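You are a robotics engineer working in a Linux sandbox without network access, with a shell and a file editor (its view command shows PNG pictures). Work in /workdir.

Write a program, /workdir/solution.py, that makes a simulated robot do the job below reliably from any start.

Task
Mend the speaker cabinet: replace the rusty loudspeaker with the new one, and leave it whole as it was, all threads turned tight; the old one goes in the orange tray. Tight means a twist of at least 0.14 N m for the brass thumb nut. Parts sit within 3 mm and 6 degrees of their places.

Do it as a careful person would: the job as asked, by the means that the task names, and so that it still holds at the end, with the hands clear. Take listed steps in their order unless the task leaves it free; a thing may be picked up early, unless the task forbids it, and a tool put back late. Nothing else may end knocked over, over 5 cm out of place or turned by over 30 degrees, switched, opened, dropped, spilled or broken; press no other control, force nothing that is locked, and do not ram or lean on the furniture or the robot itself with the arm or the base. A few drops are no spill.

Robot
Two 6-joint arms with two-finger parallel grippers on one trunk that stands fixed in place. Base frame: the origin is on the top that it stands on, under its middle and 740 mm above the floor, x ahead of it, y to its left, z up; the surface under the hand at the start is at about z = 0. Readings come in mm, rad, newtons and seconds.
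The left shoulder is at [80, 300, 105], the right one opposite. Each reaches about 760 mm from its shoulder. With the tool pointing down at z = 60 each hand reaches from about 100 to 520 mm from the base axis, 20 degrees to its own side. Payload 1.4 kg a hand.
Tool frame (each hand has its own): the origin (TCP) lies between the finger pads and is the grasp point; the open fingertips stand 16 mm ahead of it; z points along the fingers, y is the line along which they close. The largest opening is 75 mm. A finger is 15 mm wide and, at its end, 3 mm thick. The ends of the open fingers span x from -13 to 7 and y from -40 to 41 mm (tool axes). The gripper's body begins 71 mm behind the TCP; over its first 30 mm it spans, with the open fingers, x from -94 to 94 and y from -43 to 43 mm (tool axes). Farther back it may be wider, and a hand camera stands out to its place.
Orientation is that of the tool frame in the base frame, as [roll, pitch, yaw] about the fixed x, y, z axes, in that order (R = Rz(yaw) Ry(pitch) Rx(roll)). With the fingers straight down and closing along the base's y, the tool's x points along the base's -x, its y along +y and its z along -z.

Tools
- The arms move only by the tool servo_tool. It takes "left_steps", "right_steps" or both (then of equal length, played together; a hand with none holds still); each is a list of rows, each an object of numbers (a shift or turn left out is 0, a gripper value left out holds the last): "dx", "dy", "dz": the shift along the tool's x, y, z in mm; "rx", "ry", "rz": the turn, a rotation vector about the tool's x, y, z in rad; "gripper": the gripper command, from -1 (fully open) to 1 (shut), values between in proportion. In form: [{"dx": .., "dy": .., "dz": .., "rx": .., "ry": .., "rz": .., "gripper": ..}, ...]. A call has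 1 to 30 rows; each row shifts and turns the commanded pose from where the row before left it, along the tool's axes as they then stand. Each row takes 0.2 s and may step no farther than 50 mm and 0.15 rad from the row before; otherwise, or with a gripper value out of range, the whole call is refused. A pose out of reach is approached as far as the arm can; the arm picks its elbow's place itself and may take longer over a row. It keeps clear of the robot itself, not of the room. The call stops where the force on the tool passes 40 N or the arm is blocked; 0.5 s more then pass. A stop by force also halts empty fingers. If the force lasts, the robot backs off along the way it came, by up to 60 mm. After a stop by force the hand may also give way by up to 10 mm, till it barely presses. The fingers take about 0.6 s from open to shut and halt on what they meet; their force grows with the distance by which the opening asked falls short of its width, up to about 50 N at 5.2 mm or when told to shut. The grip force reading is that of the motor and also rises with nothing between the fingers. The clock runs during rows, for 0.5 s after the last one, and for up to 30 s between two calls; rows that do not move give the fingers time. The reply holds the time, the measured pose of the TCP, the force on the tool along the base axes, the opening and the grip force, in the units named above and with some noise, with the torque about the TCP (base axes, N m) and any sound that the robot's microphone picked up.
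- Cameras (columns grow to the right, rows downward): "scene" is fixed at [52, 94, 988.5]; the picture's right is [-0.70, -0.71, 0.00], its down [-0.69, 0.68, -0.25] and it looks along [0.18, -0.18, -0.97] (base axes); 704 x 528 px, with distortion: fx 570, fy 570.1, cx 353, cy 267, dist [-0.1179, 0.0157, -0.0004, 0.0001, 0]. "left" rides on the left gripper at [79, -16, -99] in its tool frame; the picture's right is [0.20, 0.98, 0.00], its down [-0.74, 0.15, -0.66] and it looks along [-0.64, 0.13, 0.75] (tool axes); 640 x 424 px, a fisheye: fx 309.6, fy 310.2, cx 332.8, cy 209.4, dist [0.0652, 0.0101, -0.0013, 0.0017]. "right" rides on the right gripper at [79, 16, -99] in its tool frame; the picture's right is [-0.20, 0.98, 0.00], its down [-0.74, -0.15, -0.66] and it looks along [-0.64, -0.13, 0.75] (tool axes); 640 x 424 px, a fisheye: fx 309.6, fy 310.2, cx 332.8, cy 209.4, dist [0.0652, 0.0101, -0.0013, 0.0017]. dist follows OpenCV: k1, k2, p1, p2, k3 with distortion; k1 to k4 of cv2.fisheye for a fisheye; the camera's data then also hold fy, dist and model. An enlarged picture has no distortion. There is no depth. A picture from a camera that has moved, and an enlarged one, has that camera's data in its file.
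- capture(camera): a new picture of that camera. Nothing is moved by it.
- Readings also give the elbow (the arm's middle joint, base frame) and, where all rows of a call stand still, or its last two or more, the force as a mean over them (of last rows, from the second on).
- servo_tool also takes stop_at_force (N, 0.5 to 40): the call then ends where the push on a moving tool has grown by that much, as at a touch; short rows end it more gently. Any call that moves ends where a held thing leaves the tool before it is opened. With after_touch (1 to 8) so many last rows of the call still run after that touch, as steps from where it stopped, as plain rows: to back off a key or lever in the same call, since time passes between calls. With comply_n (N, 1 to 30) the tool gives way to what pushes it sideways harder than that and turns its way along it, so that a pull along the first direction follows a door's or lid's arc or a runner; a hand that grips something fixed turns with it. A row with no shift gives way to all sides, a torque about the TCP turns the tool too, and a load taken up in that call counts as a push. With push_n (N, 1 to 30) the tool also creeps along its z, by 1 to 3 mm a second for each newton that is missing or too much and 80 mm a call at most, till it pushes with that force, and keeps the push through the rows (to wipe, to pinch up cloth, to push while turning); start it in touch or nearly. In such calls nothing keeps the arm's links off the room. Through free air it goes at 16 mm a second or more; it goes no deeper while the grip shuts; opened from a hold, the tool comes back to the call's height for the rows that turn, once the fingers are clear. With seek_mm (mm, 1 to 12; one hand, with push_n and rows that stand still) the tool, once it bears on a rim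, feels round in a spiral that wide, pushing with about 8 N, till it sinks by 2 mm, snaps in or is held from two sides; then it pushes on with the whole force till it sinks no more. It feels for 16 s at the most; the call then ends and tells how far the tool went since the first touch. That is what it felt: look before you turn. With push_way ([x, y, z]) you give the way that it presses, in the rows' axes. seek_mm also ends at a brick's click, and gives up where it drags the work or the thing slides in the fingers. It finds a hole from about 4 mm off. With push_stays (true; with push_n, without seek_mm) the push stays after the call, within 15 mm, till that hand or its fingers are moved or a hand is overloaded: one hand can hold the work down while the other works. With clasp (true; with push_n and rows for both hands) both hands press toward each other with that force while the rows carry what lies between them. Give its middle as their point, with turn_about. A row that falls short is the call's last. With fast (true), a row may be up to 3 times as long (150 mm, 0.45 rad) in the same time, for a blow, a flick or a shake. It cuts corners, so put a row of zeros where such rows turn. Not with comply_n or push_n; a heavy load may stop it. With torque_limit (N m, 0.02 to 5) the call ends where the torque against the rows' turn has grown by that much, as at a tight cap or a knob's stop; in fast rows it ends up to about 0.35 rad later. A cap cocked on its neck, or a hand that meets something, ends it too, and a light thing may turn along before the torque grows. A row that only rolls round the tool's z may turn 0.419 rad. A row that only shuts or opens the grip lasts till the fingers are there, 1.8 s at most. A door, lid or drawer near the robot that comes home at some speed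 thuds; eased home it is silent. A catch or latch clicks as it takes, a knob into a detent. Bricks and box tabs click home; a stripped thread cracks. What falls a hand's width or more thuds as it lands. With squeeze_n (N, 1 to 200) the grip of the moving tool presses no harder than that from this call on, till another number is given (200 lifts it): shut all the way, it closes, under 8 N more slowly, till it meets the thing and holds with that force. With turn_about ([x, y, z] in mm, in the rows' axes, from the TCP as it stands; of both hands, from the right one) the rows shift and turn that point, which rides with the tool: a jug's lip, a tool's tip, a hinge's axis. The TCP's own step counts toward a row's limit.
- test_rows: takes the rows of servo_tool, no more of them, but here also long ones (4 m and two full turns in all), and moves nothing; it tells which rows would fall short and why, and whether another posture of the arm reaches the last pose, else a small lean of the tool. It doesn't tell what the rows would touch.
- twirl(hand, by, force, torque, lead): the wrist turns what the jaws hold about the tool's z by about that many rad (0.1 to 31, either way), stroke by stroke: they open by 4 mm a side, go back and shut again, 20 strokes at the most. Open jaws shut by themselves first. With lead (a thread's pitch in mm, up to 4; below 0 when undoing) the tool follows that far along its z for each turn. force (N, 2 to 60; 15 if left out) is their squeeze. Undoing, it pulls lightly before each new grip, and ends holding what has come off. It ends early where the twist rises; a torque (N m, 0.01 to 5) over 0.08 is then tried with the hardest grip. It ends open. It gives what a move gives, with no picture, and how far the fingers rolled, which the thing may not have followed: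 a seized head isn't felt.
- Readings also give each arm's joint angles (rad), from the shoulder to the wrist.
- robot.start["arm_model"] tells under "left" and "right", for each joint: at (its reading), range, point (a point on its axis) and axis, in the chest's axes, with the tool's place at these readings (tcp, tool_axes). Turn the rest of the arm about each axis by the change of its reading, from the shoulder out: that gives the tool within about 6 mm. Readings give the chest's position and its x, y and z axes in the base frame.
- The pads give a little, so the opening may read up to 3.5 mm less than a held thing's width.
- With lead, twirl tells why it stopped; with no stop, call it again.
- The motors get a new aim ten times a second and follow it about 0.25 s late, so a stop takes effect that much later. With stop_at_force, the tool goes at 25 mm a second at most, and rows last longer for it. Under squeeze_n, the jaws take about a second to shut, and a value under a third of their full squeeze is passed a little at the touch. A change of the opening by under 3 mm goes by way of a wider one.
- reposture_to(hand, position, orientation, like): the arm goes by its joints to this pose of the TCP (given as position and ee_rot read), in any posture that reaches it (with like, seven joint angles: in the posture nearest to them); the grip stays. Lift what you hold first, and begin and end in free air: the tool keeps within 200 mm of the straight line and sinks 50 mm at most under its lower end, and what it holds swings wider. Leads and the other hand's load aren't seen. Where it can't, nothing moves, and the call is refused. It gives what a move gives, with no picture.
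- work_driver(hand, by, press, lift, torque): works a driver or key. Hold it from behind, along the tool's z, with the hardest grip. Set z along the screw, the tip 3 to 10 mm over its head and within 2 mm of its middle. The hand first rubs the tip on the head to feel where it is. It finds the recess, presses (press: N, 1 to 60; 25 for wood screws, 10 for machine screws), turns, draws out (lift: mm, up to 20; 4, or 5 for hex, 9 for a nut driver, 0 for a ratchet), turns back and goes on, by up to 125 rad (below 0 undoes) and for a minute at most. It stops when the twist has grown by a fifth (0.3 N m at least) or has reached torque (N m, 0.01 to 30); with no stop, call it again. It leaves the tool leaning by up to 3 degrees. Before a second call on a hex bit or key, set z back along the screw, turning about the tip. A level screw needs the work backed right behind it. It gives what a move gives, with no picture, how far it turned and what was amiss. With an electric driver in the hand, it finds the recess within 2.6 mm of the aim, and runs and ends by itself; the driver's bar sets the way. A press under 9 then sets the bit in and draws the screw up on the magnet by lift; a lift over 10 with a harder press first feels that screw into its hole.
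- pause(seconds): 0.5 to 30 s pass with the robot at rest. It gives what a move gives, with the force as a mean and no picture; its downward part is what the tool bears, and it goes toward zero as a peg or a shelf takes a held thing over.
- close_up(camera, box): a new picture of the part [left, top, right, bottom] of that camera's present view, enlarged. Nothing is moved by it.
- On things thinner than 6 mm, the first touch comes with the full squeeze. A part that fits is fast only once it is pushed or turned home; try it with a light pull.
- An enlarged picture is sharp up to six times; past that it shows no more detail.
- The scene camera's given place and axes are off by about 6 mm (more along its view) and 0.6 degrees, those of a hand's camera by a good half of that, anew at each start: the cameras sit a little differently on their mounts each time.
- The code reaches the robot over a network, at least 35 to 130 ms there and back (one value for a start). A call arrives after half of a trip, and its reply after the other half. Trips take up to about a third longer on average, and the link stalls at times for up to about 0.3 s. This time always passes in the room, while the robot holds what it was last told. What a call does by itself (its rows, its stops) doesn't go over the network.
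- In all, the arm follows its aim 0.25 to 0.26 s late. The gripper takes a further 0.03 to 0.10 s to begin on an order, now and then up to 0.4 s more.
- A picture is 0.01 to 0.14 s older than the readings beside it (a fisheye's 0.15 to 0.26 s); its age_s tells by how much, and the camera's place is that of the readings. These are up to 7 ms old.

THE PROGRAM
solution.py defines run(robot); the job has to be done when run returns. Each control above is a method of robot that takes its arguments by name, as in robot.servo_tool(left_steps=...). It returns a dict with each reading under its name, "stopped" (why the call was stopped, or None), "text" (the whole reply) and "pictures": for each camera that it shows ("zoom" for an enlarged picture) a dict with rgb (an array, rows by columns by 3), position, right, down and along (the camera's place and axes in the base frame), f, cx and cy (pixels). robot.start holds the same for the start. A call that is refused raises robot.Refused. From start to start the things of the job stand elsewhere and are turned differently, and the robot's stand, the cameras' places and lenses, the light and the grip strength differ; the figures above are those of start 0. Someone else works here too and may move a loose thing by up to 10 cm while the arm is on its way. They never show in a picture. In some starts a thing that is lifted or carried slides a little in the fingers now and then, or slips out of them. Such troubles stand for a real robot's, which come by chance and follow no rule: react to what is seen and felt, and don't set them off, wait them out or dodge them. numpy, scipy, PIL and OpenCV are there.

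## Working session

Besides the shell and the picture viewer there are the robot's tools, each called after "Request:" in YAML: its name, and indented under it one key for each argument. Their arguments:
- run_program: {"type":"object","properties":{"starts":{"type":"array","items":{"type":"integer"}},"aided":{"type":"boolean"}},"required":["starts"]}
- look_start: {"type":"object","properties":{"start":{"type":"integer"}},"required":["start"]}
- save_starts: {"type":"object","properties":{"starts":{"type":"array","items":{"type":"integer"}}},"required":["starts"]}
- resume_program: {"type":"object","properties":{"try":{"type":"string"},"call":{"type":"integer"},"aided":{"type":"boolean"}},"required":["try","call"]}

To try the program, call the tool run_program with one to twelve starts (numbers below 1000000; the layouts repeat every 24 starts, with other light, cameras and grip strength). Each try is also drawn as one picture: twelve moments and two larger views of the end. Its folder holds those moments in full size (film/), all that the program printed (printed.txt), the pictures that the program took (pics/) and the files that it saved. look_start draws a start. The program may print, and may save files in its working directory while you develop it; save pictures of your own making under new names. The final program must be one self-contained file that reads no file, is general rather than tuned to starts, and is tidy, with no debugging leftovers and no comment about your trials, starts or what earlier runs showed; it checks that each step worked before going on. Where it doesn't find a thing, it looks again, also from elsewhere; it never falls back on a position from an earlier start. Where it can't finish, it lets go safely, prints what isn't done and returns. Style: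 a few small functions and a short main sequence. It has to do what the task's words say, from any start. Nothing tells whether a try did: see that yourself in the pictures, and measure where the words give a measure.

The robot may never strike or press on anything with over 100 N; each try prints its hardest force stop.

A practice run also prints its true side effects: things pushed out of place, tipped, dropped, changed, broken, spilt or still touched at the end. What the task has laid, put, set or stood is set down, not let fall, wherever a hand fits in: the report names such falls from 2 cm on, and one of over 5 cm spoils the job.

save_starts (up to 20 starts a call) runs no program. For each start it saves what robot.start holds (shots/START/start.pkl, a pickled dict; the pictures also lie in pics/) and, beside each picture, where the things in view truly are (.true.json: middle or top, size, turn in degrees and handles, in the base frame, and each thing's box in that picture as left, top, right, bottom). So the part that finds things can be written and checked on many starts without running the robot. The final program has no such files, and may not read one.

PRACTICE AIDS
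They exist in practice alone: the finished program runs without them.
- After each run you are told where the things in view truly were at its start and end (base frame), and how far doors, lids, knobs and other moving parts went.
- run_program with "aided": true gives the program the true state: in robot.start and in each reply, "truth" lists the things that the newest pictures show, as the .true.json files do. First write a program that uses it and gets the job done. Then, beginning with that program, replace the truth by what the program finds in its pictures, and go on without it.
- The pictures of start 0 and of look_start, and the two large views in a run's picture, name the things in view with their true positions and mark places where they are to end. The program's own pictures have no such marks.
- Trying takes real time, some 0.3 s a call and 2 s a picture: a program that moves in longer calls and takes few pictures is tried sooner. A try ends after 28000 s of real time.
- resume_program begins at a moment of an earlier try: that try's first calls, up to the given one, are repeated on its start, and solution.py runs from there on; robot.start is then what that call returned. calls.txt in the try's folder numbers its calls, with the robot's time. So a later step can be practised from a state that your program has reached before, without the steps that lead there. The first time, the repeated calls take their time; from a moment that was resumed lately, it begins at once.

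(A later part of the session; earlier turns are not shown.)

Request:
run_program:
  starts: [24,25,27,28,30,31,35,37,38,39,45,47]
  aided: true

```text
start 24: the program ran to its end; ended at 1002 s after 810 calls; force stops 0; side effects: none; picture: runs/026_start24/film.png
truly, at the start (base frame, mm): speaker cabinet middle [289.0, -101.0, 36.0], turned -78.0 degrees; new loudspeaker middle [229.0, -344.0, 19.0], turned 179.0 degrees; clamp bar middle [289.0, -101.0, 53.0], turned -78.0 degrees; brass thumb nut middle [277.0, -42.0, 64.0], turned -78.0 degrees; brass thumb nut middle [301.0, -160.0, 64.0], turned -78.0 degrees; rusty loudspeaker middle [289.0, -101.0, 30.0], turned -78.0 degrees; orange tray top [285.0, 97.0, 4.0], turned -90.0 degrees; purple coil middle [412.0, 300.0, 36.0], turned -80.0 degrees; fuse plug middle [348.0, 300.0, 23.0], turned -90.0 degrees; green coil middle [476.0, 300.0, 36.0], turned -65.0 degrees; black fluted knob middle [412.0, 230.0, 30.0], turned -90.0 degrees; voltage plug middle [348.0, 230.0, 23.0], turned -90.0 degrees; coil block middle [350.0, 265.0, 10.0], turned -90.0 degrees; yellow coil middle [476.0, 230.0, 36.0], turned -110.0 degrees; dial bulb middle [284.0, 300.0, 27.0], turned -90.0 degrees; dial bulb middle [284.0, 230.0, 27.0], turned -90.0 degrees
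truly, at the end (base frame, mm): speaker cabinet middle [289.0, -101.0, 36.0], turned -78.0 degrees; new loudspeaker middle [289.0, -100.0, 30.0], turned -78.0 degrees; clamp bar middle [289.0, -102.0, 53.0], turned -78.0 degrees; brass thumb nut middle [277.0, -42.0, 64.0], turned 82.0 degrees; brass thumb nut middle [301.0, -160.0, 64.0], turned 74.0 degrees; rusty loudspeaker middle [286.0, 97.0, 23.0], turned -135.0 degrees; orange tray top [285.0, 97.0, 4.0], turned -90.0 degrees; purple coil middle [412.0, 300.0, 36.0], turned -80.0 degrees; fuse plug middle [348.0, 300.0, 23.0], turned -90.0 degrees; green coil middle [476.0, 300.0, 36.0], turned -65.0 degrees; black fluted knob middle [412.0, 230.0, 30.0], turned -90.0 degrees; voltage plug middle [348.0, 230.0, 23.0], turned -90.0 degrees; coil block middle [350.0, 265.0, 10.0], turned -90.0 degrees; yellow coil middle [476.0, 230.0, 36.0], turned -110.0 degrees; dial bulb middle [284.0, 300.0, 27.0], turned -90.0 degrees; dial bulb middle [284.0, 230.0, 27.0], turned -90.0 degrees

start 25: the program ran to its end; ended at 994 s after 873 calls; force stops 0; side effects: none; picture: runs/026_start25/film.png
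truly, at the start (base frame, mm): speaker cabinet middle [323.0, -352.0, 36.0], turned -87.0 degrees; new loudspeaker middle [402.0, -574.0, 19.0], turned 57.0 degrees; clamp bar middle [323.0, -352.0, 53.0], turned -87.0 degrees; brass thumb nut middle [320.0, -292.0, 64.0], turned -87.0 degrees; brass thumb nut middle [326.0, -412.0, 64.0], turned -87.0 degrees; rusty loudspeaker middle [323.0, -352.0, 30.0], turned -87.0 degrees; orange tray top [285.0, -153.0, 4.0], turned -90.0 degrees; valve radio chassis middle [300.0, 270.0, 44.0], turned -90.0 degrees; valve chassis leaflet middle [634.0, 270.0, 133.0], turned -90.0 degrees; purple coil middle [412.0, 50.0, 36.0], turned -80.0 degrees; fuse plug middle [348.0, 50.0, 23.0], turned -90.0 degrees; green coil middle [476.0, 50.0, 36.0], turned -65.0 degrees; dial bulb middle [284.0, 50.0, 27.0], turned -90.0 degrees; coil block middle [350.0, 15.0, 10.0], turned -90.0 degrees; brown fluted knob middle [220.0, 50.0, 30.0], turned -90.0 degrees; black fluted knob middle [412.0, -20.0, 30.0], turned -90.0 degrees
truly, at the end (base frame, mm): speaker cabinet middle [324.0, -351.0, 36.0], turned -88.0 degrees; new loudspeaker middle [324.0, -352.0, 30.0], turned 152.0 degrees; clamp bar middle [324.0, -351.0, 53.0], turned -89.0 degrees; brass thumb nut middle [322.0, -291.0, 64.0], turned 75.0 degrees; brass thumb nut middle [326.0, -411.0, 64.0], turned 81.0 degrees; rusty loudspeaker middle [285.0, -155.0, 23.0], turned 45.0 degrees; orange tray top [285.0, -153.0, 4.0], turned -90.0 degrees; valve radio chassis middle [300.0, 270.0, 44.0], turned -90.0 degrees; orange tray middle [285.0, -153.0, 13.0], turned -90.0 degrees; valve chassis leaflet middle [634.0, 270.0, 133.0], turned -90.0 degrees; purple coil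 middle [412.0, 50.0, 36.0], turned -80.0 degrees; brown fluted knob middle [220.0, -20.0, 30.0], turned -90.0 degrees; dial bulb middle [284.0, -20.0, 27.0], turned -90.0 degrees; fuse plug middle [348.0, 50.0, 23.0], turned -90.0 degrees; green coil middle [476.0, 50.0, 36.0], turned -65.0 degrees; voltage plug middle [348.0, -20.0, 23.0], turned -90.0 degrees

start 27: the program ran to its end; ended at 785 s after 618 calls; force stops 0; side effects: none; picture: runs/026_start27/film.png
truly, at the start (base frame, mm): speaker cabinet middle [246.0, -111.0, 36.0], turned -86.0 degrees; new loudspeaker middle [250.0, -330.0, 19.0], turned 177.0 degrees; clamp bar middle [246.0, -111.0, 53.0], turned -86.0 degrees; brass thumb nut middle [242.0, -51.0, 64.0], turned -86.0 degrees; brass thumb nut middle [250.0, -171.0, 64.0], turned -86.0 degrees; rusty loudspeaker middle [246.0, -111.0, 30.0], turned -86.0 degrees; orange tray top [285.0, 97.0, 4.0], turned -90.0 degrees; purple coil middle [412.0, 300.0, 36.0], turned -80.0 degrees; fuse plug middle [348.0, 300.0, 23.0], turned -90.0 degrees; green coil middle [476.0, 300.0, 36.0], turned -65.0 degrees; black fluted knob middle [412.0, 230.0, 30.0], turned -90.0 degrees; voltage plug middle [348.0, 230.0, 23.0], turned -90.0 degrees; yellow coil middle [476.0, 230.0, 36.0], turned -110.0 degrees; coil block middle [350.0, 265.0, 10.0], turned -90.0 degrees; dial bulb middle [284.0, 300.0, 27.0], turned -90.0 degrees; dial bulb middle [284.0, 230.0, 27.0], turned -90.0 degrees
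truly, at the end (base frame, mm): speaker cabinet middle [246.0, -111.0, 36.0], turned -86.0 degrees; new loudspeaker middle [250.0, -330.0, 19.0], turned 177.0 degrees; clamp bar middle [371.0, -353.0, 5.0], turned -102.0 degrees; brass thumb nut middle [125.0, -130.0, 7.0], turned -116.0 degrees; brass thumb nut middle [312.0, -269.0, 7.0], turned 43.0 degrees; rusty loudspeaker middle [122.0, 117.0, 19.0], turned -8.0 degrees; orange tray top [285.0, 97.0, 4.0], turned -90.0 degrees; purple coil middle [412.0, 300.0, 36.0], turned -80.0 degrees; fuse plug middle [348.0, 300.0, 23.0], turned -90.0 degrees; green coil middle [476.0, 300.0, 36.0], turned -65.0 degrees; black fluted knob middle [412.0, 230.0, 30.0], turned -90.0 degrees; voltage plug middle [348.0, 230.0, 23.0], turned -90.0 degrees; yellow coil middle [476.0, 230.0, 36.0], turned -110.0 degrees; coil block middle [350.0, 265.0, 10.0], turned -90.0 degrees; dial bulb middle [284.0, 300.0, 27.0], turned -90.0 degrees; dial bulb middle [284.0, 230.0, 27.0], turned -90.0 degrees
Starting over: the hand doesn't get to the tray
Starting over: the tray isn't where it was
Starting over: the tray isn't where it was
Starting over: the rusty loudspeaker doesn't come up
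Starting over: the rusty loudspeaker doesn't come up
Starting over: the rusty loudspeaker doesn't come up
Starting over: the tray isn't where it was
Starting over: the tray isn't where it was
Starting over: the tray isn't where it was
Starting over: the rusty loudspeaker doesn't go into its place
Starting over: the place for the rusty loudspeaker is taken
Starting over: the rusty loudspeaker has to be taken anew
Stopped: it failed again and again. Not done: put the rusty loudspeaker in the tray; seat the new loudspeaker; put the clamp bar on; screw a thumb nut tight; screw a thumb nut tight.

start 28: the program ran to its end; ended at 1041 s after 885 calls; force stops 0; side effects: none; picture: runs/026_start28/film.png
truly, at the start (base frame, mm): speaker cabinet middle [410.0, -122.0, 36.0], turned -91.0 degrees; new loudspeaker middle [166.0, -204.0, 19.0], turned 3.0 degrees; clamp bar middle [410.0, -122.0, 53.0], turned -91.0 degrees; brass thumb nut middle [411.0, -62.0, 64.0], turned -91.0 degrees; brass thumb nut middle [409.0, -182.0, 64.0], turned -91.0 degrees; rusty loudspeaker middle [410.0, -122.0, 30.0], turned -91.0 degrees; orange tray top [285.0, 97.0, 4.0], turned -90.0 degrees; purple coil middle [412.0, 300.0, 36.0], turned -80.0 degrees; fuse plug middle [348.0, 300.0, 23.0], turned -90.0 degrees; green coil middle [476.0, 300.0, 36.0], turned -65.0 degrees; black fluted knob middle [412.0, 230.0, 30.0], turned -90.0 degrees; voltage plug middle [348.0, 230.0, 23.0], turned -90.0 degrees; yellow coil middle [476.0, 230.0, 36.0], turned -110.0 degrees; coil block middle [350.0, 265.0, 10.0], turned -90.0 degrees; dial bulb middle [284.0, 300.0, 27.0], turned -90.0 degrees; dial bulb middle [284.0, 230.0, 27.0], turned -90.0 degrees
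truly, at the end (base frame, mm): speaker cabinet middle [411.0, -121.0, 36.0], turned -91.0 degrees; new loudspeaker middle [412.0, -122.0, 30.0], turned 90.0 degrees; clamp bar middle [412.0, -121.0, 53.0], turned -91.0 degrees; brass thumb nut middle [412.0, -61.0, 64.0], turned 172.0 degrees; brass thumb nut middle [410.0, -181.0, 64.0], turned 75.0 degrees; rusty loudspeaker middle [285.0, 97.0, 23.0], turned -135.0 degrees; orange tray top [285.0, 97.0, 4.0], turned -90.0 degrees; purple coil middle [412.0, 300.0, 36.0], turned -80.0 degrees; fuse plug middle [348.0, 300.0, 23.0], turned -90.0 degrees; green coil middle [476.0, 300.0, 36.0], turned -65.0 degrees; black fluted knob middle [412.0, 230.0, 30.0], turned -90.0 degrees; voltage plug middle [348.0, 230.0, 23.0], turned -90.0 degrees; yellow coil middle [476.0, 230.0, 36.0], turned -110.0 degrees; coil block middle [350.0, 265.0, 10.0], turned -90.0 degrees; dial bulb middle [284.0, 300.0, 27.0], turned -90.0 degrees; dial bulb middle [284.0, 230.0, 27.0], turned -90.0 degrees

start 30: the program ran to its end; ended at 1072 s after 841 calls; force stops 0; side effects: none; picture: runs/026_start30/film.png
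truly, at the start (base frame, mm): speaker cabinet middle [234.0, -111.0, 36.0], turned -81.0 degrees; new loudspeaker middle [340.0, -340.0, 19.0], turned -174.0 degrees; clamp bar middle [234.0, -111.0, 53.0], turned -81.0 degrees; brass thumb nut middle [225.0, -52.0, 64.0], turned -81.0 degrees; brass thumb nut middle [243.0, -171.0, 64.0], turned -81.0 degrees; rusty loudspeaker middle [234.0, -111.0, 30.0], turned -81.0 degrees; orange tray top [285.0, 97.0, 4.0], turned -90.0 degrees; purple coil middle [412.0, 300.0, 36.0], turned -80.0 degrees; fuse plug middle [348.0, 300.0, 23.0], turned -90.0 degrees; green coil middle [476.0, 300.0, 36.0], turned -65.0 degrees; black fluted knob middle [412.0, 230.0, 30.0], turned -90.0 degrees; voltage plug middle [348.0, 230.0, 23.0], turned -90.0 degrees; yellow coil middle [476.0, 230.0, 36.0], turned -110.0 degrees; coil block middle [350.0, 265.0, 10.0], turned -90.0 degrees; dial bulb middle [284.0, 300.0, 27.0], turned -90.0 degrees; dial bulb middle [284.0, 230.0, 27.0], turned -90.0 degrees
truly, at the end (base frame, mm): speaker cabinet middle [232.0, -113.0, 36.0], turned -82.0 degrees; new loudspeaker middle [232.0, -111.0, 30.0], turned -83.0 degrees; clamp bar middle [232.0, -113.0, 53.0], turned -82.0 degrees; brass thumb nut middle [224.0, -53.0, 64.0], turned 74.0 degrees; brass thumb nut middle [241.0, -172.0, 64.0], turned 91.0 degrees; rusty loudspeaker middle [285.0, 96.0, 23.0], turned -138.0 degrees; orange tray top [285.0, 97.0, 4.0], turned -90.0 degrees; purple coil middle [412.0, 300.0, 36.0], turned -80.0 degrees; fuse plug middle [348.0, 300.0, 23.0], turned -90.0 degrees; green coil middle [476.0, 300.0, 36.0], turned -65.0 degrees; black fluted knob middle [412.0, 230.0, 30.0], turned -90.0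 degrees; voltage plug middle [348.0, 230.0, 23.0], turned -90.0 degrees; yellow coil middle [476.0, 230.0, 36.0], turned -110.0 degrees; coil block middle [350.0, 265.0, 10.0], turned -90.0 degrees; dial bulb middle [284.0, 300.0, 27.0], turned -90.0 degrees; dial bulb middle [284.0, 230.0, 27.0], turned -90.0 degrees

start 31: the program ran to its end; ended at 1057 s after 886 calls; force stops 0; side effects: none; picture: runs/026_start31/film.png
truly, at the start (base frame, mm): speaker cabinet middle [253.0, -363.0, 36.0], turned -77.0 degrees; new loudspeaker middle [193.0, -569.0, 19.0], turned -61.0 degrees; clamp bar middle [253.0, -363.0, 53.0], turned -77.0 degrees; brass thumb nut middle [239.0, -304.0, 64.0], turned -77.0 degrees; brass thumb nut middle [266.0, -421.0, 64.0], turned -77.0 degrees; rusty loudspeaker middle [253.0, -363.0, 30.0], turned -77.0 degrees; orange tray top [235.0, -153.0, 4.0], turned -90.0 degrees; loudspeaker leaflet middle [539.0, -408.0, 133.0], turned -97.0 degrees; valve radio chassis middle [250.0, 270.0, 44.0], turned -90.0 degrees; valve chassis leaflet middle [584.0, 270.0, 133.0], turned -90.0 degrees; orange tray middle [235.0, -153.0, 13.0], turned -90.0 degrees; green coil middle [426.0, 50.0, 36.0], turned -65.0 degrees; purple coil middle [362.0, 50.0, 36.0], turned -80.0 degrees; fuse plug middle [298.0, 50.0, 23.0], turned -90.0 degrees; yellow coil middle [426.0, -20.0, 36.0], turned -110.0 degrees; black fluted knob middle [362.0, -20.0, 30.0], turned -90.0 degrees
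truly, at the end (base frame, mm): speaker cabinet middle [255.0, -359.0, 36.0], turned -79.0 degrees; new loudspeaker middle [255.0, -358.0, 30.0], turned -137.0 degrees; clamp bar middle [255.0, -358.0, 53.0], turned -80.0 degrees; brass thumb nut middle [244.0, -300.0, 64.0], turned 84.0 degrees; brass thumb nut middle [266.0, -418.0, 64.0], turned 39.0 degrees; rusty loudspeaker middle [235.0, -154.0, 23.0], turned 44.0 degrees; orange tray top [235.0, -153.0, 4.0], turned -90.0 degrees; orange tray middle [235.0, -153.0, 13.0], turned -90.0 degrees; valve radio chassis middle [250.0, 270.0, 44.0], turned -90.0 degrees; valve chassis leaflet middle [584.0, 270.0, 133.0], turned -90.0 degrees; dial bulb middle [234.0, -20.0, 27.0], turned -90.0 degrees; voltage plug middle [298.0, -20.0, 23.0], turned -90.0 degrees; green coil middle [426.0, 50.0, 36.0], turned -65.0 degrees; purple coil middle [362.0, 50.0, 36.0], turned -80.0 degrees; brown fluted knob middle [170.0, -20.0, 30.0], turned -90.0 degrees; black fluted knob middle [362.0, -20.0, 30.0], turned -90.0 degrees

start 35: the program ran to its end; ended at 1007 s after 841 calls; force stops 0; side effects: none; picture: runs/026_start35/film.png
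truly, at the start (base frame, mm): speaker cabinet middle [367.0, -338.0, 36.0], turned -101.0 degrees; new loudspeaker middle [183.0, -535.0, 19.0], turned -128.0 degrees; clamp bar middle [367.0, -338.0, 53.0], turned -101.0 degrees; brass thumb nut middle [378.0, -279.0, 64.0], turned -101.0 degrees; brass thumb nut middle [356.0, -397.0, 64.0], turned -101.0 degrees; rusty loudspeaker middle [367.0, -338.0, 30.0], turned -101.0 degrees; orange tray top [285.0, -103.0, 4.0], turned -90.0 degrees; valve radio chassis middle [300.0, 320.0, 44.0], turned -90.0 degrees; loudspeaker leaflet middle [596.0, -314.0, 133.0], turned -88.0 degrees; purple coil middle [412.0, 100.0, 36.0], turned -80.0 degrees; fuse plug middle [348.0, 100.0, 23.0], turned -90.0 degrees; green coil middle [476.0, 100.0, 36.0], turned -65.0 degrees; valve chassis leaflet middle [634.0, 320.0, 133.0], turned -90.0 degrees; dial bulb middle [284.0, 100.0, 27.0], turned -90.0 degrees; orange tray middle [285.0, -103.0, 13.0], turned -90.0 degrees; coil block middle [350.0, 65.0, 10.0], turned -90.0 degrees
truly, at the end (base frame, mm): speaker cabinet middle [367.0, -338.0, 36.0], turned -101.0 degrees; new loudspeaker middle [367.0, -337.0, 30.0], turned -158.0 degrees; clamp bar middle [367.0, -338.0, 53.0], turned -101.0 degrees; brass thumb nut middle [379.0, -279.0, 64.0], turned 67.0 degrees; brass thumb nut middle [356.0, -396.0, 64.0], turned 66.0 degrees; rusty loudspeaker middle [286.0, -104.0, 23.0], turned -135.0 degrees; orange tray top [285.0, -103.0, 4.0], turned -90.0 degrees; valve radio chassis middle [300.0, 320.0, 44.0], turned -90.0 degrees; orange tray middle [285.0, -103.0, 13.0], turned -90.0 degrees; purple coil middle [412.0, 100.0, 36.0], turned -80.0 degrees; fuse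 plug middle [348.0, 100.0, 23.0], turned -90.0 degrees; green coil middle [476.0, 100.0, 36.0], turned -65.0 degrees; valve chassis leaflet middle [634.0, 320.0, 133.0], turned -90.0 degrees; dial bulb middle [284.0, 100.0, 27.0], turned -90.0 degrees; coil block middle [350.0, 65.0, 10.0], turned -90.0 degrees; brown fluted knob middle [220.0, 100.0, 30.0], turned -90.0 degrees

start 37: the program ran to its end; ended at 1061 s after 846 calls; force stops 0; side effects: none; picture: runs/026_start37/film.png
truly, at the start (base frame, mm): speaker cabinet middle [310.0, -299.0, 36.0], turned -93.0 degrees; new loudspeaker middle [284.0, -514.0, 19.0], turned 166.0 degrees; clamp bar middle [310.0, -299.0, 53.0], turned -93.0 degrees; brass thumb nut middle [313.0, -239.0, 64.0], turned -93.0 degrees; brass thumb nut middle [307.0, -359.0, 64.0], turned -93.0 degrees; rusty loudspeaker middle [310.0, -299.0, 30.0], turned -93.0 degrees; orange tray top [285.0, -103.0, 4.0], turned -90.0 degrees; valve radio chassis middle [300.0, 320.0, 44.0], turned -90.0 degrees; loudspeaker leaflet middle [582.0, -300.0, 133.0], turned -98.0 degrees; purple coil middle [412.0, 100.0, 36.0], turned -80.0 degrees; fuse plug middle [348.0, 100.0, 23.0], turned -90.0 degrees; green coil middle [476.0, 100.0, 36.0], turned -65.0 degrees; valve chassis leaflet middle [634.0, 320.0, 133.0], turned -90.0 degrees; dial bulb middle [284.0, 100.0, 27.0], turned -90.0 degrees; orange tray middle [285.0, -103.0, 13.0], turned -90.0 degrees; coil block middle [350.0, 65.0, 10.0], turned -90.0 degrees
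truly, at the end (base frame, mm): speaker cabinet middle [311.0, -299.0, 36.0], turned -94.0 degrees; new loudspeaker middle [311.0, -297.0, 30.0], turned -94.0 degrees; clamp bar middle [311.0, -299.0, 53.0], turned -94.0 degrees; brass thumb nut middle [315.0, -239.0, 64.0], turned 69.0 degrees; brass thumb nut middle [307.0, -359.0, 64.0], turned 23.0 degrees; rusty loudspeaker middle [285.0, -103.0, 23.0], turned -135.0 degrees; orange tray top [285.0, -103.0, 4.0], turned -90.0 degrees; valve radio chassis middle [300.0, 320.0, 44.0], turned -90.0 degrees; orange tray middle [285.0, -103.0, 13.0], turned -90.0 degrees; purple coil middle [412.0, 100.0, 36.0], turned -80.0 degrees; fuse plug middle [348.0, 100.0, 23.0], turned -90.0 degrees; green coil middle [476.0, 100.0, 36.0], turned -65.0 degrees; valve chassis leaflet middle [634.0, 320.0, 133.0], turned -90.0 degrees; dial bulb middle [284.0, 100.0, 27.0], turned -90.0 degrees; coil block middle [350.0, 65.0, 10.0], turned -90.0 degrees; brown fluted knob middle [220.0, 100.0, 30.0], turned -90.0 degrees

start 38: the program ran to its end; ended at 1046 s after 849 calls; force stops 0; side effects: none; picture: runs/026_start38/film.png
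truly, at the start (base frame, mm): speaker cabinet middle [242.0, -102.0, 36.0], turned -86.0 degrees; new loudspeaker middle [276.0, -350.0, 19.0], turned 91.0 degrees; clamp bar middle [242.0, -102.0, 53.0], turned -86.0 degrees; brass thumb nut middle [237.0, -42.0, 64.0], turned -86.0 degrees; brass thumb nut middle [246.0, -162.0, 64.0], turned -86.0 degrees; rusty loudspeaker middle [242.0, -102.0, 30.0], turned -86.0 degrees; orange tray top [285.0, 97.0, 4.0], turned -90.0 degrees; purple coil middle [412.0, 300.0, 36.0], turned -80.0 degrees; fuse plug middle [348.0, 300.0, 23.0], turned -90.0 degrees; green coil middle [476.0, 300.0, 36.0], turned -65.0 degrees; black fluted knob middle [412.0, 230.0, 30.0], turned -90.0 degrees; voltage plug middle [348.0, 230.0, 23.0], turned -90.0 degrees; yellow coil middle [476.0, 230.0, 36.0], turned -110.0 degrees; coil block middle [350.0, 265.0, 10.0], turned -90.0 degrees; dial bulb middle [284.0, 300.0, 27.0], turned -90.0 degrees; dial bulb middle [284.0, 230.0, 27.0], turned -90.0 degrees
truly, at the end (base frame, mm): speaker cabinet middle [242.0, -102.0, 36.0], turned -86.0 degrees; new loudspeaker middle [242.0, -103.0, 30.0], turned 96.0 degrees; clamp bar middle [242.0, -103.0, 53.0], turned -85.0 degrees; brass thumb nut middle [237.0, -42.0, 64.0], turned 108.0 degrees; brass thumb nut middle [246.0, -162.0, 64.0], turned 41.0 degrees; rusty loudspeaker middle [286.0, 95.0, 23.0], turned -91.0 degrees; orange tray top [285.0, 97.0, 4.0], turned -90.0 degrees; purple coil middle [412.0, 300.0, 36.0], turned -80.0 degrees; fuse plug middle [348.0, 300.0, 23.0], turned -90.0 degrees; green coil middle [476.0, 300.0, 36.0], turned -65.0 degrees; black fluted knob middle [412.0, 230.0, 30.0], turned -90.0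 degrees; voltage plug middle [348.0, 230.0, 23.0], turned -90.0 degrees; yellow coil middle [476.0, 230.0, 36.0], turned -110.0 degrees; coil block middle [350.0, 265.0, 10.0], turned -90.0 degrees; dial bulb middle [284.0, 300.0, 27.0], turned -90.0 degrees; dial bulb middle [284.0, 230.0, 27.0], turned -90.0 degrees
Starting over: the thumb nut slipped out of the fingers

start 39: the program ran to its end; ended at 987 s after 839 calls; force stops 0; side effects: none; picture: runs/026_start39/film.png
truly, at the start (base frame, mm): speaker cabinet middle [254.0, -156.0, 36.0], turned -116.0 degrees; new loudspeaker middle [238.0, -372.0, 19.0], turned 159.0 degrees; clamp bar middle [254.0, -156.0, 53.0], turned -116.0 degrees; brass thumb nut middle [280.0, -102.0, 64.0], turned -116.0 degrees; brass thumb nut middle [227.0, -209.0, 64.0], turned -116.0 degrees; rusty loudspeaker middle [254.0, -156.0, 30.0], turned -116.0 degrees; orange tray top [285.0, 97.0, 4.0], turned -90.0 degrees; purple coil middle [412.0, 300.0, 36.0], turned -80.0 degrees; fuse plug middle [348.0, 300.0, 23.0], turned -90.0 degrees; green coil middle [476.0, 300.0, 36.0], turned -65.0 degrees; black fluted knob middle [412.0, 230.0, 30.0], turned -90.0 degrees; voltage plug middle [348.0, 230.0, 23.0], turned -90.0 degrees; yellow coil middle [476.0, 230.0, 36.0], turned -110.0 degrees; coil block middle [350.0, 265.0, 10.0], turned -90.0 degrees; dial bulb middle [284.0, 300.0, 27.0], turned -90.0 degrees; dial bulb middle [284.0, 230.0, 27.0], turned -90.0 degrees
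truly, at the end (base frame, mm): speaker cabinet middle [252.0, -156.0, 36.0], turned -118.0 degrees; new loudspeaker middle [252.0, -156.0, 30.0], turned -170.0 degrees; clamp bar middle [251.0, -156.0, 53.0], turned -117.0 degrees; brass thumb nut middle [279.0, -103.0, 64.0], turned 3.0 degrees; brass thumb nut middle [224.0, -209.0, 64.0], turned 52.0 degrees; rusty loudspeaker middle [286.0, 96.0, 23.0], turned -135.0 degrees; orange tray top [285.0, 97.0, 4.0], turned -90.0 degrees; purple coil middle [412.0, 300.0, 36.0], turned -80.0 degrees; fuse plug middle [348.0, 300.0, 23.0], turned -90.0 degrees; green coil middle [476.0, 300.0, 36.0], turned -65.0 degrees; black fluted knob middle [412.0, 230.0, 30.0], turned -90.0 degrees; voltage plug middle [348.0, 230.0, 23.0], turned -90.0 degrees; yellow coil middle [476.0, 230.0, 36.0], turned -110.0 degrees; coil block middle [350.0, 265.0, 10.0], turned -90.0 degrees; dial bulb middle [284.0, 300.0, 27.0], turned -90.0 degrees; dial bulb middle [284.0, 230.0, 27.0], turned -90.0 degrees

start 45: the program ran to its end; ended at 1025 s after 874 calls; force stops 0; side effects: none; picture: runs/026_start45/film.png
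truly, at the start (base frame, mm): speaker cabinet middle [303.0, -98.0, 36.0], turned -86.0 degrees; new loudspeaker middle [373.0, -330.0, 19.0], turned -129.0 degrees; clamp bar middle [303.0, -98.0, 53.0], turned -86.0 degrees; brass thumb nut middle [299.0, -38.0, 64.0], turned -86.0 degrees; brass thumb nut middle [307.0, -158.0, 64.0], turned -86.0 degrees; rusty loudspeaker middle [303.0, -98.0, 30.0], turned -86.0 degrees; orange tray top [285.0, 97.0, 4.0], turned -90.0 degrees; purple coil middle [412.0, 300.0, 36.0], turned -80.0 degrees; fuse plug middle [348.0, 300.0, 23.0], turned -90.0 degrees; green coil middle [476.0, 300.0, 36.0], turned -65.0 degrees; black fluted knob middle [412.0, 230.0, 30.0], turned -90.0 degrees; voltage plug middle [348.0, 230.0, 23.0], turned -90.0 degrees; yellow coil middle [476.0, 230.0, 36.0], turned -110.0 degrees; coil block middle [350.0, 265.0, 10.0], turned -90.0 degrees; dial bulb middle [284.0, 300.0, 27.0], turned -90.0 degrees; dial bulb middle [284.0, 230.0, 27.0], turned -90.0 degrees
truly, at the end (base frame, mm): speaker cabinet middle [304.0, -98.0, 36.0], turned -86.0 degrees; new loudspeaker middle [304.0, -98.0, 30.0], turned -28.0 degrees; clamp bar middle [304.0, -98.0, 53.0], turned -86.0 degrees; brass thumb nut middle [300.0, -38.0, 64.0], turned 122.0 degrees; brass thumb nut middle [308.0, -158.0, 64.0], turned 69.0 degrees; rusty loudspeaker middle [284.0, 99.0, 23.0], turned -90.0 degrees; orange tray top [285.0, 97.0, 4.0], turned -90.0 degrees; purple coil middle [412.0, 300.0, 36.0], turned -80.0 degrees; fuse plug middle [348.0, 300.0, 23.0], turned -90.0 degrees; green coil middle [476.0, 300.0, 36.0], turned -65.0 degrees; black fluted knob middle [412.0, 230.0, 30.0], turned -90.0 degrees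; voltage plug middle [348.0, 230.0, 23.0], turned -90.0 degrees; yellow coil middle [476.0, 230.0, 36.0], turned -110.0 degrees; coil block middle [350.0, 265.0, 10.0], turned -90.0 degrees; dial bulb middle [284.0, 300.0, 27.0], turned -90.0 degrees; dial bulb middle [284.0, 230.0, 27.0], turned -90.0 degrees
Starting over: the new loudspeaker doesn't sit in its place

start 47: the program ran to its end; ended at 1027 s after 842 calls; force stops 0; side effects: none; picture: runs/026_start47/film.png
truly, at the start (base frame, mm): speaker cabinet middle [314.0, -97.0, 36.0], turned -84.0 degrees; new loudspeaker middle [269.0, -332.0, 19.0], turned -131.0 degrees; clamp bar middle [314.0, -97.0, 53.0], turned -84.0 degrees; brass thumb nut middle [308.0, -38.0, 64.0], turned -84.0 degrees; brass thumb nut middle [320.0, -157.0, 64.0], turned -84.0 degrees; rusty loudspeaker middle [314.0, -97.0, 30.0], turned -84.0 degrees; orange tray top [285.0, 97.0, 4.0], turned -90.0 degrees; purple coil middle [412.0, 300.0, 36.0], turned -80.0 degrees; fuse plug middle [348.0, 300.0, 23.0], turned -90.0 degrees; green coil middle [476.0, 300.0, 36.0], turned -65.0 degrees; black fluted knob middle [412.0, 230.0, 30.0], turned -90.0 degrees; voltage plug middle [348.0, 230.0, 23.0], turned -90.0 degrees; yellow coil middle [476.0, 230.0, 36.0], turned -110.0 degrees; coil block middle [350.0, 265.0, 10.0], turned -90.0 degrees; dial bulb middle [284.0, 300.0, 27.0], turned -90.0 degrees; dial bulb middle [284.0, 230.0, 27.0], turned -90.0 degrees
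truly, at the end (base frame, mm): speaker cabinet middle [315.0, -98.0, 36.0], turned -84.0 degrees; new loudspeaker middle [315.0, -97.0, 30.0], turned -25.0 degrees; clamp bar middle [314.0, -98.0, 53.0], turned -84.0 degrees; brass thumb nut middle [309.0, -38.0, 64.0], turned 20.0 degrees; brass thumb nut middle [321.0, -157.0, 64.0], turned 115.0 degrees; rusty loudspeaker middle [284.0, 96.0, 23.0], turned -135.0 degrees; orange tray top [285.0, 97.0, 4.0], turned -90.0 degrees; purple coil middle [412.0, 300.0, 36.0], turned -80.0 degrees; fuse plug middle [348.0, 300.0, 23.0], turned -90.0 degrees; green coil middle [476.0, 300.0, 36.0], turned -65.0 degrees; black fluted knob middle [412.0, 230.0, 30.0], turned -90.0 degrees; voltage plug middle [348.0, 230.0, 23.0], turned -90.0 degrees; yellow coil middle [476.0, 230.0, 36.0], turned -110.0 degrees; coil block middle [350.0, 265.0, 10.0], turned -90.0 degrees; dial bulb middle [284.0, 300.0, 27.0], turned -90.0 degrees; dial bulb middle [284.0, 230.0, 27.0], turned -90.0 degrees
```

```bash
cd /workdir; grep "!\|\* \|tighten\| end \|Error" runs/026_*/trace.txt | grep -v start27 | cut -c10-200; awk '/===== bring rusty/,0' runs/026_start27/trace.txt | head -70 | cut -c1-230
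```

```text
start24/trace.txt: 811.5  664  tighten 0.05 [0.16, 0.17, 0.22, 0.27, 0.28, 0.3, 0.32]
start24/trace.txt: 995.5  807  tighten 0.055 [0.12, 0.17, 0.16, 0.29, 0.24, 0.26, 0.33, 0.3]
start24/trace.txt:1001.5  810  end fmax 19.884667460131187 real 1243 cpu 40
start25/trace.txt: 802.1  700  tighten 0.05 [0.13, 0.2, 0.22, 0.27, 0.26, 0.22, 0.27, 0.25, 0.37]
start25/trace.txt: 987.9  870  tighten 0.055 [0.18, 0.26, 0.27, 0.24, 0.23, 0.28, 0.34, 0.31]
start25/trace.txt: 994.5  873  end fmax 21.72210855326895 real 1258 cpu 40
start28/trace.txt: 842.0  720  tighten 0.04 [0.15, 0.26, 0.34, 0.27]
start28/trace.txt:1035.0  882  tighten 0.055 [0.27, 0.24, 0.2, 0.27, 0.29, 0.43]
start28/trace.txt:1040.8  885  end fmax 18.048268615022327 real 1273 cpu 42
start30/trace.txt: 857.2  670  tighten 0.05 [0.11, 0.15, 0.29, 0.25, 0.31, 0.3, 0.38]
start30/trace.txt:1065.4  838  tighten 0.05 [0.2, 0.23, 0.25, 0.2, 0.32, 0.3, 0.39]
start30/trace.txt:1071.9  841  end fmax 21.807108932639373 real 1305 cpu 40
start31/trace.txt: 852.2  719  tighten 0.04 [0.21, 0.25, 0.18, 0.23, 0.29, 0.29, 0.31]
start31/trace.txt:1050.0  883  tighten 0.05 [0.18, 0.23, 0.18, 0.32, 0.29, 0.32]
start31/trace.txt:1057.0  886  end fmax 20.308865059377396 real 1293 cpu 40
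start35/trace.txt: 807.1  676  tighten 0.04 [0.14, 0.18, 0.25, 0.31, 0.31]
start35/trace.txt:1000.4  838  tighten 0.05 [0.16, 0.14, 0.21, 0.26, 0.32, 0.34]
start35/trace.txt:1007.0  841  end fmax 17.565306715227035 real 1262 cpu 40
start37/trace.txt: 853.7  682  tighten 0.07 [0.11, 0.13, 0.26, 0.31, 0.28, 0.39]
start37/trace.txt:1054.0  843  tighten 0.07 [0.28, 0.23, 0.31, 0.28, 0.39]
start37/trace.txt:1060.8  846  end fmax 21.40840956259946 real 1284 cpu 40
start38/trace.txt: 235.7  182   * ['stopped in row 4 (right hand): the held thing left the tool; the commanded pose is now the measured one'] [-0.3, -0.5, -1.0]
start38/trace.txt: 238.3  182  ! put the thumb nut slipped out of the fingers
start38/trace.txt: 847.5  691  tighten 0.06 [0.19, 0.18, 0.26, 0.37, 0.3]
start38/trace.txt:1039.3  846  tighten 0.055 [0.16, 0.19, 0.21, 0.27, 0.23, 0.32, 0.38]
start38/trace.txt:1045.6  849  end fmax 20.73210071362765 real 1283 cpu 51
start39/trace.txt: 792.1  678  tighten 0.05 [0.19, 0.22, 0.24, 0.22, 0.36, 0.3]
start39/trace.txt: 981.1  836  tighten 0.065 [0.14, 0.18, 0.18, 0.29, 0.24, 0.27, 0.31, 0.41]
start39/trace.txt: 981.1  837  * ["right hand out of reach, approached as far as the arm can: row 1 (row 1: the arm can't take that pose from this posture; short by 0.0 mm and 0.052 rad)"] [-
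start39/trace.txt: 987.3  839  end fmax 18.588975227268445 real 1244 cpu 40
start45/trace.txt: 843.9  736  tighten 0.05 [0.12, 0.09, 0.18, 0.21, 0.28, 0.25, 0.29, 0.41]
start45/trace.txt:1018.3  871  tighten 0.04 [0.2, 0.35, 0.34]
start45/trace.txt:1024.7  874  end fmax 22.592476623867512 real 1310 cpu 49
start47/trace.txt: 824.1  683  tighten 0.05 [0.14, 0.17, 0.23, 0.22, 0.21, 0.24, 0.31, 0.31, 0.32]
start47/trace.txt:1021.1  839  tighten 0.05 [0.16, 0.17, 0.24, 0.32, 0.27, 0.27, 0.37]
start47/trace.txt:1027.1  842  end fmax 19.506921848410627 real 1309 cpu 41
 480.9  385  ===== bring rusty Place[0. 0. 4. 0.]
 480.9  385  > find rusty
 488.3  388   < travel [ 246.4 -111.7  115.  -134.7] = None [-0.35  0.45 -1.51] 
 488.3  389   < spot cabinet  0 =  [0.88, 0.88] [ 247.  -111.7   -0.   -86.2] true [246.0, -111.0, 36.0] -86.0 tilt 0
 488.3  389   < spot rusty  150 =  [0.8, 0.83] [ 246.8 -111.7   12.   -86.2] true [246.0, -111.0, 30.0] -86.0 tilt 0
 488.3  389  < choose_grasp rusty Place[0. 0. 4. 0.] = [ 5.8  0.  34.7 -0. ] lean 0.75 room 23
 488.3  389  > pick rusty [ 5.8  0.  34.7 -0. ]
 501.1  391   < travel [ 247.2 -117.5   46.7  -86.2] = None [-0.71 -0.71 -0.37] 
 501.1  392   < spot rusty  =  [0.79, 0.79] [ 246.5 -111.6   11.6  -86.2] true [246.0, -111.0, 30.0] -86.0 tilt 0
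 502.1  394    < spot rusty  =  [0.67, 0.65] [ 246.9 -112.8   11.2  -86.2] true [246.0, -111.0, 30.0] -86.0 tilt 0
 503.1  396    < spot rusty  =  [0.68, 0.67] [ 247.3 -112.2   12.2  -86.2] true [246.0, -111.0, 30.0] -86.0 tilt 0
 503.1  396   < line_up rusty [ 5.8  0.  79.7 -0. ] 2 = None [ 1.16  0.43  1.92  0.13 -0.02 -0.34]
 505.5  398    < spot rusty  =  [0.5, 0.5, 0.44] [ 247.7 -111.4   11.3  -86.2] true [246.0, -111.0, 30.0] -86.0 tilt 0
 506.4  400    < spot rusty  =  [0.42, 0.48, 0.37] [ 247.1 -110.8   11.4  -86.2] true [246.0, -111.0, 30.0] -86.0 tilt 0
 506.4  400   < line_up rusty [ 5.8  0.  34.7 -0. ] 1 = None [-0.39  0.6  -0.18 -0.   -0.04  0.  ]
 509.4  403   < spot cabinet  0 =  [0.81, 0.81] [ 247.6 -111.9    0.1  -86.5] true [246.0, -111.0, 36.0] -86.0 tilt 0
 511.8  405   < spot cabinet  0 =  [0.88, 0.88] [ 247.8 -111.4    0.4  -86.6] true [246.0, -111.0, 36.0] -86.0 tilt 0
 511.8  405  < pick rusty [ 5.8  0.  34.7 -0. ] = None F [1.2, -0.4, -3.4] Mz -0.07 w 43.2 
 511.8  405  > put Place[0. 0. 4. 0.]
 513.5  407   < check_hold =  [0.57] [21.14 -0.3  29.86] tilt [-39.04   0.48]
 513.5  407   < choose_goal Place[0. 0. 4. 0.] =  [  0.   0.   4. -45.] tilt 0.00 room 24
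 513.5  408    * ['right hand out of reach, approached as far as the arm can: row 18 (row 18: the arm would meet the other arm; short by 8.0 mm and 0.017 rad)'] [-2.4, -6.4, -4.2]
 518.3  408   < travel [ 270.7  256.7   40.7 -135.9] = None [-5.65 28.71 -7.1 ] 
 518.3  409   < spot tray  =  [0.74, 0.58] [262.5 262.6   1.  -91.7] 
 518.3  410    * ['right hand out of reach, approached as far as the arm can: row 2 (row 2: the arm would meet the other arm; short by 19.0 mm and 0.052 rad)'] [-2.1, -6.8, -4.0]
 519.4  410   < travel [ 258.9  259.3   41.3 -137.5] = None [-17.06  29.88  -7.51] 
 519.4  411   < check_hold =  [0.59] [21.45 -0.47 31.26] tilt [-37.7    0.59]
 519.4  412    * ['right hand out of reach, approached as far as the arm can: row 1 (row 1: the arm would meet the other arm; short by 8.0 mm and 0.035 rad)'] [-1.6, -5.2, -3.7]
 520.3  413    < spot tray  =  [0.74, 0.72] [260.4 262.9   1.5 -91.5] 
 520.3  414    * ['right hand out of reach, approached as far as the arm can: row 1 (row 1: the arm would meet the other arm; short by 8.0 mm and 0.017 rad)'] [-1.3, -5.7, -3.6]
 521.2  415    < spot tray  =  [0.74, 0.74] [260.  262.6   1.6 -91.4] 
 521.2  416    * ['right hand out of reach, approached as far as the arm can: row 1 (row 1: the arm would meet the other arm; short by 9.0 mm and 0.017 rad)'] [-2.0, -4.2, -4.0]
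 522.1  417    < spot tray  =  [0.74, 0.74] [259.6 262.5   1.8 -91.2] 
 522.1  418    * ['right hand out of reach, approached as far as the arm can: row 1 (row 1: the arm would meet the other arm; short by 9.0 mm and 0.017 rad)'] [-1.8, -4.9, -3.7]
 523.0  419    < spot tray  =  [0.75, 0.75] [259.8 262.5   1.7 -91.2] 
 523.0  420    * ['right hand out of reach, approached as far as the arm can: row 1 (row 1: the arm would meet the other arm; short by 9.0 mm and 0.017 rad)'] [-0.6, -5.2, -2.6]
 523.9  421    < spot tray  =  [0.74, 0.74] [259.7 262.4   1.8 -91.2] 
 523.9  422    * ['right hand out of reach, approached as far as the arm can: row 1 (row 1: the arm would meet the other arm; short by 9.0 mm and 0.017 rad)'] [-2.2, -4.7, -3.1]
 524.8  423    < spot tray  =  [0.75, 0.75] [259.8 262.4   1.7 -91.2] 
 524.8  424    * ['right hand out of reach, approached as far as the arm can: row 1 (row 1: the arm would meet the other arm; short by 9.0 mm and 0.017 rad)'] [-1.4, -3.5, -2.6]
 525.7  425    < spot tray  =  [0.75, 0.75] [259.9 262.5   1.7 -91.2] 
 525.7  426    * ['right hand out of reach, approached as far as the arm can: row 1 (row 1: the arm would meet the other arm; short by 9.0 mm and 0.017 rad)'] [-1.7, -3.6, -2.2]
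 526.5  427    < spot tray  =  [0.75, 0.75] [260.  262.5   1.7 -91.2] 
 526.5  427   ! line_up the hand doesn't get to the tray
 526.5  427  ! put the hand doesn't get to the tray
 526.5  427  > put Place[0. 0. 4. 0.]
 527.4  429   < check_hold =  [0.59] [21.35 -0.56 31.42] tilt [-37.64   0.59]
 527.4  429   < choose_goal Place[0. 0. 4. 0.] =  [0. 0. 4. 0.] tilt 0.00 room 7
 527.4  430    * ['the right forearm leant on something, up to 8 N'] [-3.0, -6.2, -3.4]
 530.0  430   < travel [259.7 257.9  43.5 -92. ] = None [-0.53  1.7   0.85] 
 530.0  431   < spot tray  =  [0.18, 0.18] [260.  262.5   1.7 -91.2] 
 530.0  431  ! put the tray isn't where it was
 530.0  431  > put Place[0. 0. 4. 0.]
 531.0  433   < check_hold =  [0.65] [21.49 -0.37 31.09] tilt [-37.53   0.56]
 531.0  433   < choose_goal Place[0. 0. 4. 0.] =  [0. 0. 4. 0.] tilt 0.00 room 6
 532.4  434   < travel [259.9 258.3  43.3 -92. ] = None [ 0.07 -0.    0.24] 
 532.4  435   < spot tray  =  [0.18, 0.16] [260.  262.5   1.7 -91.2] 
 532.4  435  ! put the tray isn't where it was
 532.4  435  < parking rusty = Place[ 364.  -320.     0.   -86.6] 
 532.4  435  > put Place[ 364.  -320.     0.   -86.6]
 533.5  437   < check_hold =  [0.68] [21.5  -0.38 31.21] tilt [-37.64   0.56]
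 533.5  437   < choose_goal Place[ 364.  -320.     0.   -86.6] =  [ 364.  -320.     0.  -176.6] tilt 0.00 room 24
 542.1  439   < travel [ 359.7 -320.2   37.7 -177.4] = None [-1.11 -5.39 11.88] 
 542.1  441   < check_hold =  [0.7] [21.89 -0.44 31.15] tilt [-37.72   0.61]
 551.2  448   lower [-0.1  0.1 11.1]-1.3 [ 0.4 -0.7  9.6]0.2 [-0.4  0.3  6.9]-0.5 [ 0.  -0.8  3. ]-0.3 [3.3 0.1 2. ]1.3 [ 4.4 -0.6  1.3]7.8
 551.2  448   > let_go
 555.0  452  < spot rusty  =  [0.67, 0.63] [ 369.2 -321.7    1.7 -176.4] true [367.0, -320.0, 19.0] -178.0 tilt 0
 555.0  452  > find rusty
 559.9  455   < travel [ 369.2 -321.7  115.  -138.2] = None [ 0.52 -0.93 -1.7 ] 
 559.9  456   < spot rusty  150 =  [0.86, 0.86] [ 367.3 -320.9    0.4 -176.4] true [367.0, -320.0, 19.0] -178.0 tilt 0
```

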